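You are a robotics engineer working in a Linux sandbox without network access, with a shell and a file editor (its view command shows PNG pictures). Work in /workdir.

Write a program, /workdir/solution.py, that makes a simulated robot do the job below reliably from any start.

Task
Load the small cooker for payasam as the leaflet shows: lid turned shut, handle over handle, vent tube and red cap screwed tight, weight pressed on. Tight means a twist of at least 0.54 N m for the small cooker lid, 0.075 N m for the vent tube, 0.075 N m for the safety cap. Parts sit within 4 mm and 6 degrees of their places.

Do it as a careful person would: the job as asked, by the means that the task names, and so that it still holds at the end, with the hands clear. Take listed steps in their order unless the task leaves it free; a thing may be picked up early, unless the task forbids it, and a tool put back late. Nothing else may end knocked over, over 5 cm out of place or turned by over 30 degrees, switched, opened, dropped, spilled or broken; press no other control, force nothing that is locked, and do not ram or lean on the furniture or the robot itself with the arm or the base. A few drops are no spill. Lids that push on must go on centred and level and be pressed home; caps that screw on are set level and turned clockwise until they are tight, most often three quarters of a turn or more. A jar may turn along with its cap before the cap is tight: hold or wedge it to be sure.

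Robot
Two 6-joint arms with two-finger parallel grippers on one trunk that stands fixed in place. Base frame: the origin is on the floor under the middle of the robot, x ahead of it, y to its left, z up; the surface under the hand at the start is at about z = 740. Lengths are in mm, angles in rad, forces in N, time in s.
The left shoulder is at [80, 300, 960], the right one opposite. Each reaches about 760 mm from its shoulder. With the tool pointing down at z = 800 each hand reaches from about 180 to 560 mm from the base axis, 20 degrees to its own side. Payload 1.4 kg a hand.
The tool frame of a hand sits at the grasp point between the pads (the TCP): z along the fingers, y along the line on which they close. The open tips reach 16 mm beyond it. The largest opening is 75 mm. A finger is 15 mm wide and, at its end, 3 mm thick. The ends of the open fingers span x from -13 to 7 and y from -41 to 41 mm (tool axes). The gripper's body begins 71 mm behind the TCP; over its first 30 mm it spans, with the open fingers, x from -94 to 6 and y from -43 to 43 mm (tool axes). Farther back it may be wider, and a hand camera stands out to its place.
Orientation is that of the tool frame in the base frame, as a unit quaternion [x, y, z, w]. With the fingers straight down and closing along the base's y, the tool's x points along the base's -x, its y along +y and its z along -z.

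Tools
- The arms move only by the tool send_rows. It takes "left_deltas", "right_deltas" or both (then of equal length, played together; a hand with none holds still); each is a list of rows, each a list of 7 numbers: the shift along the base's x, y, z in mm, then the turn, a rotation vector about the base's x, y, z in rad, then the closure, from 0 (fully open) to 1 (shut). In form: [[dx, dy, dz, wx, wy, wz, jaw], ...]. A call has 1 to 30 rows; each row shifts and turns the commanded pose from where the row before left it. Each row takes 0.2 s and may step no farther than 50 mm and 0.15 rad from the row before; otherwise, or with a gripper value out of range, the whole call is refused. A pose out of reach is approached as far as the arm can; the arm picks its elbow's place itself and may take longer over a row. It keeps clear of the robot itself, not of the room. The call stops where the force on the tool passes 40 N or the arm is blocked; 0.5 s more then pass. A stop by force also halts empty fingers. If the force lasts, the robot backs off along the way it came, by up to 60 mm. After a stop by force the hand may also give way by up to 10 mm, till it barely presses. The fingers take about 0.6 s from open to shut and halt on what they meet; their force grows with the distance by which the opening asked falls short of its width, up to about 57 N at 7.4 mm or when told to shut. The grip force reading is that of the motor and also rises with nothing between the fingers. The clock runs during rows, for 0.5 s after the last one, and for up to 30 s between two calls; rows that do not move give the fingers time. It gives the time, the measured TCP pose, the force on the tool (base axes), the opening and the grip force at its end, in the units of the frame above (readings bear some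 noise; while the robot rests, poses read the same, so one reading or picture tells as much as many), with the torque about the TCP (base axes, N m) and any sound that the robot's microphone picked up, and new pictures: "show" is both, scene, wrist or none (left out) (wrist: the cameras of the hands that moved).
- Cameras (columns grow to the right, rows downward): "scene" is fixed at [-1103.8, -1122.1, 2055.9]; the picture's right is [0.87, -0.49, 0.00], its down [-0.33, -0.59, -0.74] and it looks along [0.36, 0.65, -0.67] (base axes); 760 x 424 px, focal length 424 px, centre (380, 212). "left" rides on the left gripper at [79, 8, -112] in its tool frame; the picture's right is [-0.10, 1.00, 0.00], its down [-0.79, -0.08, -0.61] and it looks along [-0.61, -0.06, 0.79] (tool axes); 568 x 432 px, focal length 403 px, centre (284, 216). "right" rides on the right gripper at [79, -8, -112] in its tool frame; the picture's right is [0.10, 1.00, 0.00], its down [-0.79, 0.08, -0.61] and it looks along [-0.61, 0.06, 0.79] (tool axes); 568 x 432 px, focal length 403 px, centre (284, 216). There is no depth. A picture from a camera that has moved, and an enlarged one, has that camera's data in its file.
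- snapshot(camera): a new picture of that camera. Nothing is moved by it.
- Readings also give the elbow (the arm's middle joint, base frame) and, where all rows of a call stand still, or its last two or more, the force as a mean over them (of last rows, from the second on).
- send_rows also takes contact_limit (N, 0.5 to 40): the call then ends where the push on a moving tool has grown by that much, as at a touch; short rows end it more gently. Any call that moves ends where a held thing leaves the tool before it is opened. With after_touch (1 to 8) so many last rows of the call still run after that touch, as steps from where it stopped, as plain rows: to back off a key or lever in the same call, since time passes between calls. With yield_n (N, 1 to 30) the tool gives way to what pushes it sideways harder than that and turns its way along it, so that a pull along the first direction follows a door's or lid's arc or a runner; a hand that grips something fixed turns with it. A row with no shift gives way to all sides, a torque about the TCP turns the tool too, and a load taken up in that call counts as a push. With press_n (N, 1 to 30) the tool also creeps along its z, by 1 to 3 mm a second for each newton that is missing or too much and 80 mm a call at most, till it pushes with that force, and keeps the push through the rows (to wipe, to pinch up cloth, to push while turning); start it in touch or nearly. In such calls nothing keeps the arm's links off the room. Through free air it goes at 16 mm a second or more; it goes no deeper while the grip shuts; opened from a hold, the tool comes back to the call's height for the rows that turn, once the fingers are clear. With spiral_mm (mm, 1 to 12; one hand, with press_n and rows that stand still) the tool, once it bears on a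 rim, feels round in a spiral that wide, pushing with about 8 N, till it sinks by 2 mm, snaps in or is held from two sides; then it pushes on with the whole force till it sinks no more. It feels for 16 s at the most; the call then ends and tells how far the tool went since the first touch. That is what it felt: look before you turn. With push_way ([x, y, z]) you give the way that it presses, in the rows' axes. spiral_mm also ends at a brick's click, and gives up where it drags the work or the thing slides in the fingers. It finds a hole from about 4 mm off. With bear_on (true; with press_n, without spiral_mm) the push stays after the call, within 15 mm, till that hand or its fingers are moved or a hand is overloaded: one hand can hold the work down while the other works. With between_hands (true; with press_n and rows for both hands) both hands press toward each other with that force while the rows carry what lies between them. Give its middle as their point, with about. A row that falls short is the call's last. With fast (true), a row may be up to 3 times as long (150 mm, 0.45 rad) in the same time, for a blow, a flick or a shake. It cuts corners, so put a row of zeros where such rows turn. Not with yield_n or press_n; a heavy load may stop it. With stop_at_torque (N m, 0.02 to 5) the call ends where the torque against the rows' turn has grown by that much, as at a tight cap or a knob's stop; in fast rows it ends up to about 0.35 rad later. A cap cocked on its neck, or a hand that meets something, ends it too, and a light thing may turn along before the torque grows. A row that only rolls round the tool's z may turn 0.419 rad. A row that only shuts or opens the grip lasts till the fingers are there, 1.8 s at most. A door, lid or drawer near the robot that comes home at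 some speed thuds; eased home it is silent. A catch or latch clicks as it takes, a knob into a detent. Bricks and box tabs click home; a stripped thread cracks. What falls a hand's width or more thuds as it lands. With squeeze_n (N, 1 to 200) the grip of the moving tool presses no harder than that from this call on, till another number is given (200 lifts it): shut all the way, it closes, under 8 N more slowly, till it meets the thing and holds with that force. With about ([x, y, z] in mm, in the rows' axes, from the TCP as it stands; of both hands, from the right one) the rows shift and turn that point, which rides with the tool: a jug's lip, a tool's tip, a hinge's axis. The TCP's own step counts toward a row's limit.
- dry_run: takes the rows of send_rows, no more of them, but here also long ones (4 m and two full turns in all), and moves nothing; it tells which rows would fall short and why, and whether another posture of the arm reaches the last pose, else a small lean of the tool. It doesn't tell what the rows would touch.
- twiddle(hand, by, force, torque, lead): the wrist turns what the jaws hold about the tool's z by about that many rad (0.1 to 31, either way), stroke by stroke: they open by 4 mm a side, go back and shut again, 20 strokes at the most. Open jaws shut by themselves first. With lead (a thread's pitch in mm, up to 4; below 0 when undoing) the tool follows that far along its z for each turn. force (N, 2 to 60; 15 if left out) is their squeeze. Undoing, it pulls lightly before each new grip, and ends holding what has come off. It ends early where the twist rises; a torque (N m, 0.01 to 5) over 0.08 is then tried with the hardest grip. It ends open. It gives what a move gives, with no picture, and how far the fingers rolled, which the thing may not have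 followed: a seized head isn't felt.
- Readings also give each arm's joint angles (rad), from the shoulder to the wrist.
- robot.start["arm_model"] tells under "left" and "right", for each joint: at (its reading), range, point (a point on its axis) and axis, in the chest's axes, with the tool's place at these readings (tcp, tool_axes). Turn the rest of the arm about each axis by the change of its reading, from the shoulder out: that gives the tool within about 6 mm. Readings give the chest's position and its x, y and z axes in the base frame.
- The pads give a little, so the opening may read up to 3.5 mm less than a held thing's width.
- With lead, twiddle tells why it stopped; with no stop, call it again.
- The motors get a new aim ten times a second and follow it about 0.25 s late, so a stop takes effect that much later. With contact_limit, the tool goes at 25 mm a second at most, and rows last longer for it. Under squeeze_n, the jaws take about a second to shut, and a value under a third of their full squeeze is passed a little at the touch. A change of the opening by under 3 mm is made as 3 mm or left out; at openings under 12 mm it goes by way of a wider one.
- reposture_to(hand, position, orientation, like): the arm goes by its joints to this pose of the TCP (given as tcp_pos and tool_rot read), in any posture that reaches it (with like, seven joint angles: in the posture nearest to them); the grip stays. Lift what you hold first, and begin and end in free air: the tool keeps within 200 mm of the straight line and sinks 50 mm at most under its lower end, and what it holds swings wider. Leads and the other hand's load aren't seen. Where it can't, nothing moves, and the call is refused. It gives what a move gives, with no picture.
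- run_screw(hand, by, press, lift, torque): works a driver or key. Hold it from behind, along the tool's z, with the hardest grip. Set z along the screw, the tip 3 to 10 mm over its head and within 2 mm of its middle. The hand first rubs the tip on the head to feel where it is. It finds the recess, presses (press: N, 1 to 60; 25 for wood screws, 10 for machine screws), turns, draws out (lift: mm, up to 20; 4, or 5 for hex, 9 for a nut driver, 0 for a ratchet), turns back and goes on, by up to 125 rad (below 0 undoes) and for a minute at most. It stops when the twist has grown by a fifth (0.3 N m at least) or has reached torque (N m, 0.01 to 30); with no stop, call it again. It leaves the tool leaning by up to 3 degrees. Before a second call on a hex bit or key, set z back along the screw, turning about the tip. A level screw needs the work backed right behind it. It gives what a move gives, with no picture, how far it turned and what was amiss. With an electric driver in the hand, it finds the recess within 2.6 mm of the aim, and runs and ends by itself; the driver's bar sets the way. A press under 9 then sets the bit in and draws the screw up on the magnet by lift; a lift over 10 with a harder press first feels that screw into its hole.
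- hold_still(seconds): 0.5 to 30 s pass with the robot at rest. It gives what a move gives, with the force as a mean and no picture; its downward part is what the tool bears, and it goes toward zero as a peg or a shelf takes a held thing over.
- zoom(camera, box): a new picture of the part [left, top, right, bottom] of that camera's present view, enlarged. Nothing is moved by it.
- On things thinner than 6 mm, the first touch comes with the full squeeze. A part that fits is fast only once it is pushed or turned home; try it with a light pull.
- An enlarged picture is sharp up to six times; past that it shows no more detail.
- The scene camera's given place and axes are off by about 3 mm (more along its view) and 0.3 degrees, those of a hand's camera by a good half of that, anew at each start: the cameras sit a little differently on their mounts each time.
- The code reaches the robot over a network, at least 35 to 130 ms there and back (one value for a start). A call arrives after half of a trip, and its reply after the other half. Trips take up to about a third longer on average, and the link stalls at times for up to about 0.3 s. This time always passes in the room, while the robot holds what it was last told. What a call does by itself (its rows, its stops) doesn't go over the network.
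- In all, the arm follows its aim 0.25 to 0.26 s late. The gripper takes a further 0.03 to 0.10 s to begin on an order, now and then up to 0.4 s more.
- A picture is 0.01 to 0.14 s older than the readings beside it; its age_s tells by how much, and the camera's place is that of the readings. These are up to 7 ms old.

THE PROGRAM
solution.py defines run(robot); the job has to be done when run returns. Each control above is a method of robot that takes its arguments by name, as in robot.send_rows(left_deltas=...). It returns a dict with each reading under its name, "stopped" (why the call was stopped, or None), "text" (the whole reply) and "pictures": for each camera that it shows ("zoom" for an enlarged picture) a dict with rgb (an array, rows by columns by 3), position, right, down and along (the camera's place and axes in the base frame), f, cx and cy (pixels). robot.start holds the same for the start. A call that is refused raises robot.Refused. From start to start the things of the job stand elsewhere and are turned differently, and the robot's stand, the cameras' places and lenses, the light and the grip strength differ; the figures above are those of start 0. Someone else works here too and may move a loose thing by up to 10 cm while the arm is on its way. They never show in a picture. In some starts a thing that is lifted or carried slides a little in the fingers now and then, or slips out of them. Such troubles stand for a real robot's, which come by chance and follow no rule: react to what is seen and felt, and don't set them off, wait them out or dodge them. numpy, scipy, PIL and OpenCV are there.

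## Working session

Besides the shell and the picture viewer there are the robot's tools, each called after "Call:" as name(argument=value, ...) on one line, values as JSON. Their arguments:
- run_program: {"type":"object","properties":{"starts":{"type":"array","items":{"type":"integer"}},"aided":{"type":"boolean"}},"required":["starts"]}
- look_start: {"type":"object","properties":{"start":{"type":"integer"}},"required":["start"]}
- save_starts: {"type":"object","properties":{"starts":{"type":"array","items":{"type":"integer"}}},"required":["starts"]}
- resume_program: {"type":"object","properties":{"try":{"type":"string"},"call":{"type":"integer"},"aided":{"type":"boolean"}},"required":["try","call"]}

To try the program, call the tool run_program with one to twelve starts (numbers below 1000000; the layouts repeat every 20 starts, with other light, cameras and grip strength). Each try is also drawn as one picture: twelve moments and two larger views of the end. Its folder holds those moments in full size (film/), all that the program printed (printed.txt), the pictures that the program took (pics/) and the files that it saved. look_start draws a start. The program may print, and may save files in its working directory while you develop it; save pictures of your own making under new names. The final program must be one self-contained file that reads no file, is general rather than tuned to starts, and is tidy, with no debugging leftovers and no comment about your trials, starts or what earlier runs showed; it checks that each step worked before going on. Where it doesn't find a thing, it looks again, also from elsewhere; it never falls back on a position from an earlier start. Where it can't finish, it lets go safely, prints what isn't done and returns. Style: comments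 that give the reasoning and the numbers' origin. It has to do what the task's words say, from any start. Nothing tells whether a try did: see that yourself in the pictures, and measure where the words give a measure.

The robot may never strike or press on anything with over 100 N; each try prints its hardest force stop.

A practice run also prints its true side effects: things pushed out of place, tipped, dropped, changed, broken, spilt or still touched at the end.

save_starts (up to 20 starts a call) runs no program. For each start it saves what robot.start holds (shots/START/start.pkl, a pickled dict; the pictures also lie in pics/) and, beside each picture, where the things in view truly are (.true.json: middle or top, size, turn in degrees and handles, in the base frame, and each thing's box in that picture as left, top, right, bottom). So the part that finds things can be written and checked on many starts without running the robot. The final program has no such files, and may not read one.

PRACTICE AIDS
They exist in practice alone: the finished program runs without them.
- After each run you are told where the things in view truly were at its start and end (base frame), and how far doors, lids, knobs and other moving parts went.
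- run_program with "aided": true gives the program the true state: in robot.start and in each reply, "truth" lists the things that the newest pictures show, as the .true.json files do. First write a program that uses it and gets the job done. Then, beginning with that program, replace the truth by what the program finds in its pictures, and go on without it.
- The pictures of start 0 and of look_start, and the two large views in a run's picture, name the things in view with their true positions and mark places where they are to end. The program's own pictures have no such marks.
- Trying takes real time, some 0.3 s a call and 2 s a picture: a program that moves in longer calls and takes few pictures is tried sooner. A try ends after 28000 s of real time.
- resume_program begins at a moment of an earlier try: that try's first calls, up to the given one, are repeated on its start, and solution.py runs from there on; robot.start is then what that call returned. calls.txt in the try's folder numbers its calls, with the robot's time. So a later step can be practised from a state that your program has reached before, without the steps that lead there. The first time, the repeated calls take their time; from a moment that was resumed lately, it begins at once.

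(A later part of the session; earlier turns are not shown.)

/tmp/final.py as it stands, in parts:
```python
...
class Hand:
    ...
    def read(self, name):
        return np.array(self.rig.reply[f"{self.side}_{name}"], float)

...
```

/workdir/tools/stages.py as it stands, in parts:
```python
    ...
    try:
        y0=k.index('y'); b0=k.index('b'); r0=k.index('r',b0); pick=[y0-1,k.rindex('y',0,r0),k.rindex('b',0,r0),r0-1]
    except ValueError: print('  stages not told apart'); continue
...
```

View /workdir/pics/s1.png

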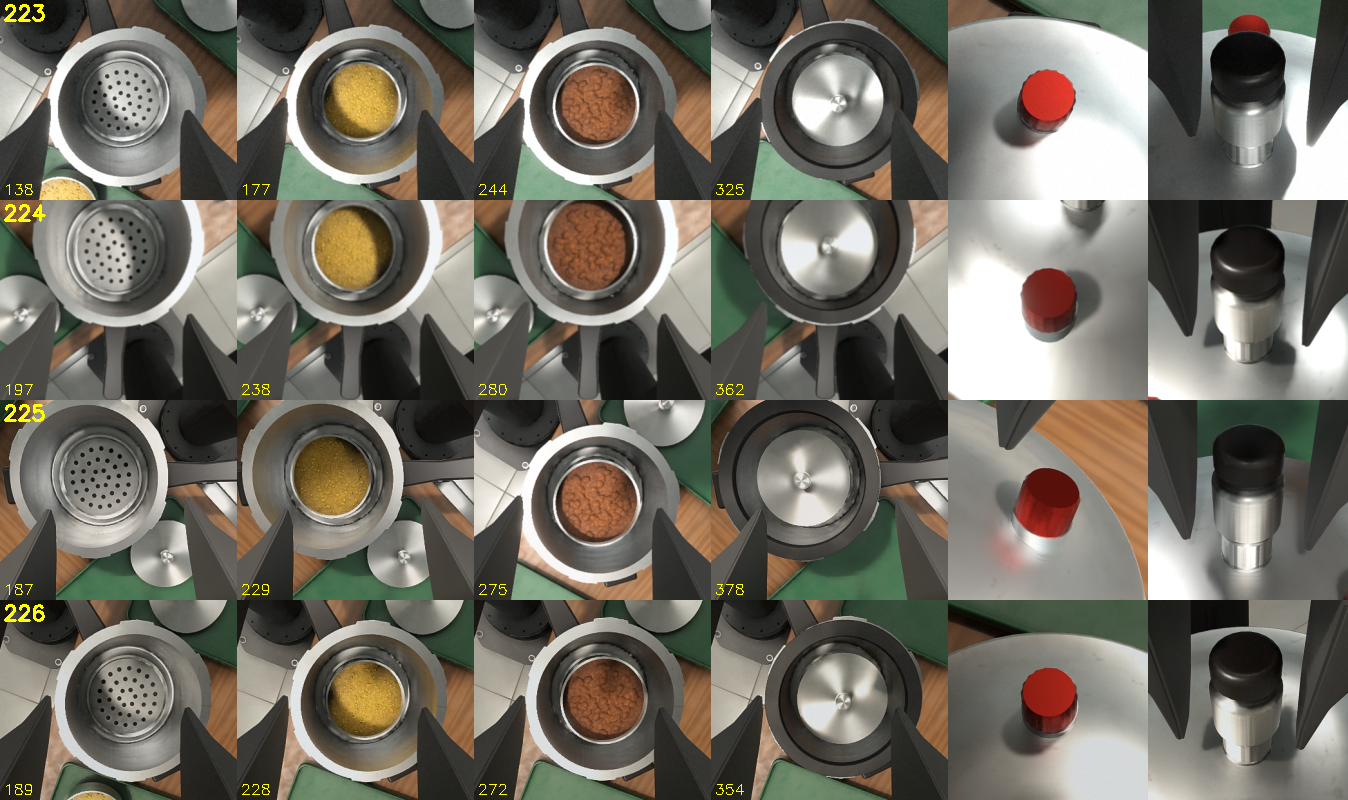

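View /workdir/pics/s2.png

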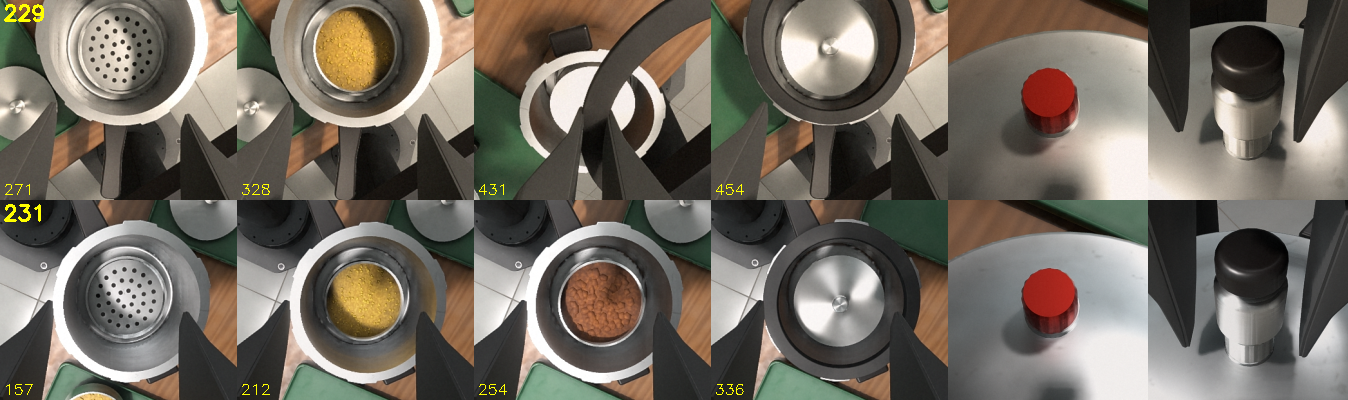

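```bash
cd /workdir && python3 - <<'E'
s=open('tools/stages.py').read()
s=s.replace("r0=k.index('r',b0); pick=[y0-1,k.rindex('y',0,r0),k.rindex('b',0,r0),r0-1]","r0=(k+'r').index('r',b0); y1=k.rindex('y',0,r0); b1=k.index('b',y1); b1+=len(k[b1:])-len(k[b1:].lstrip('b'))-1; pick=[y0-1,y1,b1,r0-1]")
s=s.replace("[-16:]","[-40:]")
open('tools/stages.py','w').write(s)
E
python3 tools/stages.py 076_start227 076_start228 076_start229
```

```text
076_start227 -----yybb----
076_start228 ----yybb-----
076_start229 -------yyybb--b--rrrrrrrrr
```

View /workdir/pics/a.png

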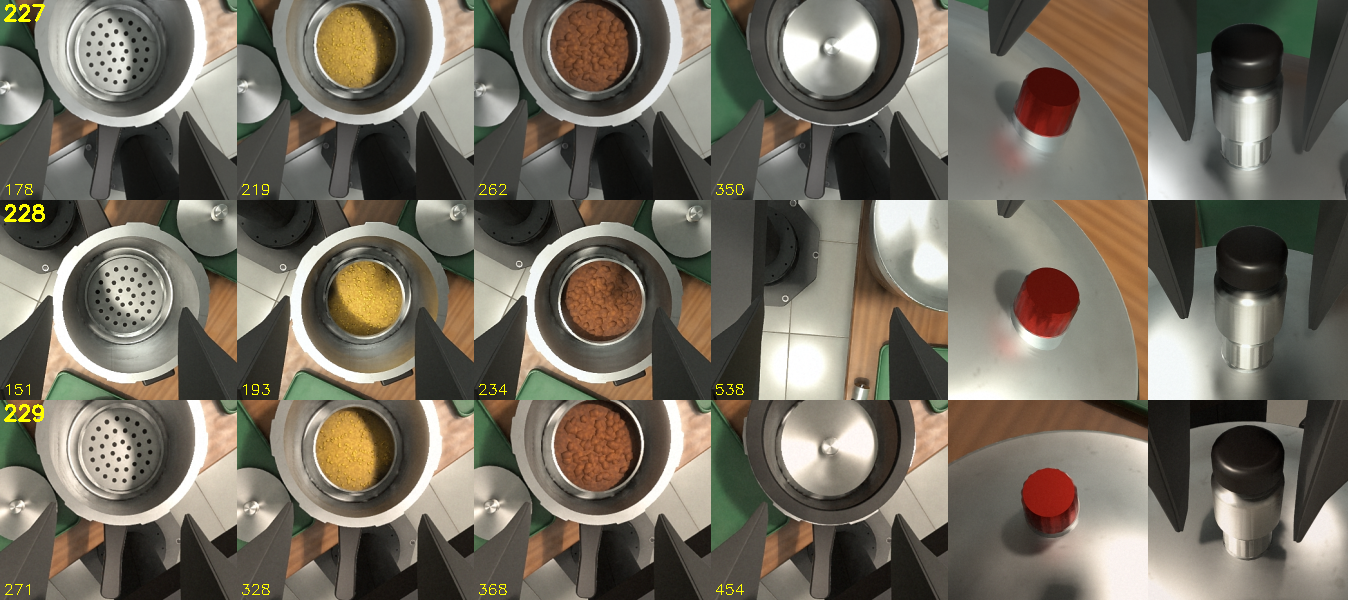

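Call:
run_program(starts=[232,233,234,237,250,255,256,259])

```text
start 232: the program ran to its end; ended at 2166 s after 981 calls; force stops 0; side effects: none; picture: runs/077_start232/film.png
truly, at the start (base frame, mm): small cooker middle [352.0, 23.0, 801.0], turned -176.0 degrees; cooker grid middle [438.0, 237.0, 753.0], turned 93.0 degrees; dal pan middle [294.0, -165.0, 762.0], turned 89.0 degrees; jaggery pan middle [444.0, -168.0, 762.0], turned 89.0 degrees; pan cover middle [279.0, 230.0, 757.0], turned 93.0 degrees; rubber gasket middle [364.0, -407.0, 749.0], turned 89.0 degrees; small cooker lid middle [350.0, 430.0, 769.0], turned -87.0 degrees; vent tube middle [468.0, -286.0, 754.0], turned 21.0 degrees; safety cap middle [354.0, -249.0, 751.0], turned 121.0 degrees; green tray middle [352.0, 373.0, 746.0], turned -87.0 degrees; green tray middle [366.0, -307.0, 746.0], turned -91.0 degrees; cooker leaflet middle [658.0, -69.0, 873.0], turned -93.0 degrees
truly, at the end (base frame, mm): small cooker middle [322.0, 26.0, 801.0], turned 124.0 degrees; small cooker lid middle [320.0, 31.0, 877.0], turned 123.0 degrees; vent tube middle [346.0, -10.0, 909.0], turned -152.0 degrees; safety cap middle [374.0, -53.0, 901.0], turned -88.0 degrees; whistle weight middle [346.0, -10.0, 929.0], turned -82.0 degrees; green tray middle [352.0, 373.0, 746.0], turned -87.0 degrees; green tray middle [366.0, -307.0, 746.0], turned -91.0 degrees; yellow tray middle [340.0, -715.0, 757.0], turned -90.0 degrees
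Trouble: the dal pan is not where it was.
Trouble: the right hand was stopped on its way (stopped in row 8 (right hand): the held thing left the tool; the commanded pose is now the measured one).
Trouble: the jaggery pan is not where it was.
Trouble: the jaggery pan is not where it was.
Trouble: the pan cover slipped out of the fingers.
Trouble: the lid is not where it was.
Trouble: the weight slipped out of the fingers.
Trouble: the weight slipped out of the fingers.
Done.

start 233: the program ran to its end; ended at 1805 s after 847 calls; force stops 0; side effects: none; picture: runs/077_start233/film.png
truly, at the start (base frame, mm): small cooker middle [411.0, -81.0, 801.0], turned 177.0 degrees; cooker grid middle [461.0, 107.0, 753.0], turned 85.0 degrees; dal pan middle [310.0, -265.0, 762.0], turned 90.0 degrees; jaggery pan middle [460.0, -265.0, 762.0], turned 90.0 degrees; pan cover middle [302.0, 120.0, 757.0], turned 85.0 degrees; rubber gasket middle [400.0, -507.0, 749.0], turned 96.0 degrees; small cooker lid middle [398.0, 310.0, 769.0], turned -95.0 degrees; vent tube middle [508.0, -378.0, 754.0], turned 140.0 degrees; safety cap middle [304.0, -385.0, 751.0], turned 111.0 degrees; whistle weight middle [214.0, -351.0, 752.0], turned 118.0 degrees; green tray middle [393.0, 253.0, 746.0], turned -95.0 degrees; green tray middle [385.0, -405.0, 746.0], turned -90.0 degrees
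truly, at the end (base frame, mm): small cooker middle [314.0, -37.0, 801.0], turned 127.0 degrees; small cooker lid middle [311.0, -33.0, 877.0], turned 126.0 degrees; vent tube middle [340.0, -71.0, 909.0], turned 20.0 degrees; safety cap middle [370.0, -113.0, 901.0], turned -112.0 degrees; whistle weight middle [340.0, -71.0, 929.0], turned -173.0 degrees; green tray middle [385.0, -405.0, 746.0], turned -90.0 degrees; green tray middle [393.0, 253.0, 746.0], turned -95.0 degrees
Trouble: the lid is not where it was.
Trouble: the red cap is no longer on its stud.
Trouble: the red cap is no longer on its stud.
Trouble: the red cap is no longer on its stud.
Trouble: the red cap is no longer on its stud.
Done.

start 234: the program ran to its end; ended at 1587 s after 782 calls; force stops 0; side effects: none; picture: runs/077_start234/film.png
truly, at the start (base frame, mm): small cooker middle [539.0, 12.0, 801.0], turned -180.0 degrees; cooker grid middle [622.0, 205.0, 753.0], turned 92.0 degrees; dal pan middle [460.0, -165.0, 762.0], turned 90.0 degrees; pan cover middle [462.0, 199.0, 757.0], turned 92.0 degrees; rubber gasket middle [535.0, -405.0, 749.0], turned 90.0 degrees; small cooker lid middle [533.0, 399.0, 769.0], turned -88.0 degrees; vent tube middle [732.0, -245.0, 750.0], turned 89.0 degrees; safety cap middle [414.0, -367.0, 751.0], turned 132.0 degrees; whistle weight middle [419.0, -289.0, 756.0], turned -3.0 degrees; green tray middle [535.0, -305.0, 746.0], turned -90.0 degrees; green tray middle [536.0, 342.0, 746.0], turned -88.0 degrees
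truly, at the end (base frame, mm): small cooker middle [379.0, 30.0, 801.0], turned 145.0 degrees; small cooker lid middle [376.0, 34.0, 877.0], turned 144.0 degrees; vent tube middle [414.0, 5.0, 909.0], turned 98.0 degrees; safety cap middle [456.0, -26.0, 901.0], turned -138.0 degrees; whistle weight middle [414.0, 5.0, 929.0], turned -19.0 degrees; green tray middle [536.0, 342.0, 746.0], turned -88.0 degrees; green tray middle [535.0, -305.0, 746.0], turned -90.0 degrees
Trouble: the gasket is not where it was.
Trouble: the cooker is not where it was.
Trouble: the vent tube is not where it was.
Done.

start 237: the program ran to its end; ended at 1413 s after 658 calls; force stops 0; side effects: none; picture: runs/077_start237/film.png
truly, at the start (base frame, mm): small cooker middle [415.0, -120.0, 801.0], turned 175.0 degrees; cooker grid middle [495.0, 77.0, 753.0], turned 88.0 degrees; dal pan middle [369.0, -310.0, 762.0], turned 83.0 degrees; jaggery pan middle [497.0, -316.0, 762.0], turned 90.0 degrees; pan cover middle [335.0, 83.0, 757.0], turned 88.0 degrees; rubber gasket middle [424.0, -557.0, 749.0], turned 90.0 degrees; small cooker lid middle [422.0, 277.0, 769.0], turned -92.0 degrees; vent tube middle [547.0, -496.0, 754.0], turned 17.0 degrees; safety cap middle [471.0, -428.0, 751.0], turned 115.0 degrees; whistle weight middle [307.0, -461.0, 756.0], turned 43.0 degrees; green tray middle [420.0, 220.0, 746.0], turned -92.0 degrees; green tray middle [423.0, -457.0, 746.0], turned -90.0 degrees
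truly, at the end (base frame, mm): small cooker middle [334.0, -33.0, 801.0], turned 107.0 degrees; small cooker lid middle [333.0, -28.0, 877.0], turned 107.0 degrees; vent tube middle [346.0, -74.0, 909.0], turned -61.0 degrees; safety cap middle [361.0, -124.0, 901.0], turned -128.0 degrees; whistle weight middle [346.0, -74.0, 929.0], turned -48.0 degrees; green tray middle [423.0, -457.0, 746.0], turned -90.0 degrees; green tray middle [420.0, 220.0, 746.0], turned -92.0 degrees
Trouble: the fingers met something beside the weight.
Done.

start 250: the program ran to its end; ended at 1412 s after 661 calls; force stops 0; side effects: none; picture: runs/077_start250/film.png
truly, at the start (base frame, mm): small cooker middle [403.0, -184.0, 801.0], turned 179.0 degrees; cooker grid middle [533.0, 13.0, 753.0], turned 89.0 degrees; dal pan middle [360.0, -365.0, 762.0], turned 90.0 degrees; jaggery pan middle [510.0, -365.0, 762.0], turned 90.0 degrees; pan cover middle [373.0, 17.0, 757.0], turned 89.0 degrees; rubber gasket middle [435.0, -605.0, 749.0], turned 90.0 degrees; small cooker lid middle [458.0, 212.0, 769.0], turned -91.0 degrees; vent tube middle [607.0, -310.0, 750.0], turned -49.0 degrees; safety cap middle [322.0, -577.0, 751.0], turned -7.0 degrees; whistle weight middle [361.0, -454.0, 756.0], turned 5.0 degrees; green tray middle [435.0, -505.0, 746.0], turned -90.0 degrees; green tray middle [456.0, 155.0, 746.0], turned -91.0 degrees
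truly, at the end (base frame, mm): small cooker middle [307.0, -123.0, 801.0], turned 143.0 degrees; small cooker lid middle [303.0, -120.0, 877.0], turned 143.0 degrees; vent tube middle [440.0, -464.0, 752.0], turned 126.0 degrees; safety cap middle [322.0, -577.0, 751.0], turned -7.0 degrees; whistle weight middle [361.0, -452.0, 757.0], turned 94.0 degrees; green tray middle [435.0, -505.0, 746.0], turned -90.0 degrees; green tray middle [457.0, 155.0, 746.0], turned -91.0 degrees; cooker leaflet middle [747.0, -162.0, 873.0], turned -89.0 degrees
Trouble: the right hand was stopped on its way (stopped in row 11 (right hand): the held thing left the tool; the commanded pose is now the measured one).
Trouble: the fingers met something beside the vent tube.
Trouble: the fingers met something beside the vent tube.
Trouble: the fingers met something beside the vent tube.
Trouble: the fingers met something beside the vent tube.
Trouble: the fingers met something beside the vent tube.
Not done: screw on the vent tube; screw on the red cap; press on the weight; take the hands clear.

start 255: the program ran to its end; ended at 1380 s after 635 calls; force stops 0; side effects: none; picture: runs/077_start255/film.png
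truly, at the start (base frame, mm): small cooker middle [461.0, -82.0, 801.0], turned -179.0 degrees; cooker grid middle [541.0, 96.0, 753.0], turned 90.0 degrees; dal pan middle [360.0, -277.0, 762.0], turned 93.0 degrees; jaggery pan middle [509.0, -269.0, 762.0], turned 93.0 degrees; pan cover middle [381.0, 95.0, 757.0], turned 90.0 degrees; rubber gasket middle [492.0, -505.0, 749.0], turned -158.0 degrees; small cooker lid middle [459.0, 293.0, 769.0], turned -90.0 degrees; vent tube middle [596.0, -363.0, 754.0], turned 23.0 degrees; safety cap middle [399.0, -367.0, 751.0], turned -136.0 degrees; whistle weight middle [329.0, -443.0, 756.0], turned -15.0 degrees; green tray middle [441.0, -413.0, 746.0], turned -87.0 degrees; green tray middle [460.0, 236.0, 746.0], turned -90.0 degrees
truly, at the end (base frame, mm): small cooker middle [318.0, -44.0, 801.0], turned 132.0 degrees; small cooker lid middle [315.0, -40.0, 877.0], turned 131.0 degrees; vent tube middle [347.0, -76.0, 909.0], turned 46.0 degrees; whistle weight middle [347.0, -76.0, 929.0], turned 25.0 degrees; green tray middle [441.0, -413.0, 746.0], turned -87.0 degrees; green tray middle [460.0, 236.0, 746.0], turned -90.0 degrees
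Trouble: the lid is not where it was.
Done.

start 256: the program ran to its end; ended at 1524 s after 711 calls; force stops 0; side effects: none; picture: runs/077_start256/film.png
truly, at the start (base frame, mm): small cooker middle [395.0, -132.0, 801.0], turned -178.0 degrees; cooker grid middle [514.0, 56.0, 753.0], turned 85.0 degrees; dal pan middle [320.0, -323.0, 762.0], turned 91.0 degrees; jaggery pan middle [470.0, -319.0, 762.0], turned 91.0 degrees; pan cover middle [305.0, 55.0, 757.0], turned 90.0 degrees; rubber gasket middle [438.0, -525.0, 749.0], turned 9.0 degrees; small cooker lid middle [390.0, 275.0, 769.0], turned 0.0 degrees; vent tube middle [471.0, -399.0, 754.0], turned 103.0 degrees; whistle weight middle [281.0, -557.0, 756.0], turned -52.0 degrees; green tray middle [385.0, 195.0, 746.0], turned -90.0 degrees; green tray middle [398.0, -461.0, 746.0], turned -89.0 degrees
truly, at the end (base frame, mm): small cooker middle [323.0, -60.0, 801.0], turned 115.0 degrees; small cooker lid middle [321.0, -55.0, 877.0], turned 114.0 degrees; vent tube middle [341.0, -99.0, 909.0], turned 0.0 degrees; safety cap middle [363.0, -146.0, 901.0], turned -139.0 degrees; whistle weight middle [341.0, -99.0, 929.0], turned 93.0 degrees; green tray middle [398.0, -461.0, 746.0], turned -89.0 degrees; green tray middle [385.0, 195.0, 746.0], turned -90.0 degrees
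Trouble: the cooker is not where it was.
Done.

start 259: the program ran to its end; ended at 1851 s after 899 calls; force stops 0; side effects: none; picture: runs/077_start259/film.png
truly, at the start (base frame, mm): small cooker middle [448.0, -32.0, 801.0], turned -180.0 degrees; cooker grid middle [503.0, 153.0, 753.0], turned 88.0 degrees; dal pan middle [357.0, -211.0, 762.0], turned 90.0 degrees; jaggery pan middle [507.0, -211.0, 762.0], turned 90.0 degrees; pan cover middle [343.0, 160.0, 757.0], turned 88.0 degrees; rubber gasket middle [431.0, -451.0, 749.0], turned 90.0 degrees; small cooker lid middle [431.0, 353.0, 769.0], turned -92.0 degrees; vent tube middle [609.0, -227.0, 750.0], turned 25.0 degrees; safety cap middle [447.0, -339.0, 751.0], turned 133.0 degrees; whistle weight middle [316.0, -354.0, 756.0], turned 169.0 degrees; green tray middle [431.0, -351.0, 746.0], turned -90.0 degrees; green tray middle [429.0, 296.0, 746.0], turned -92.0 degrees
truly, at the end (base frame, mm): small cooker middle [311.0, -28.0, 801.0], turned 144.0 degrees; small cooker lid middle [307.0, -25.0, 877.0], turned 144.0 degrees; vent tube middle [346.0, -53.0, 909.0], turned 166.0 degrees; whistle weight middle [346.0, -53.0, 929.0], turned 40.0 degrees; green tray middle [432.0, -351.0, 746.0], turned -90.0 degrees; green tray middle [429.0, 296.0, 746.0], turned -92.0 degrees; yellow tray middle [440.0, -765.0, 757.0], turned -90.0 degrees
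Trouble: the vent tube is not where it was.
Done.
```

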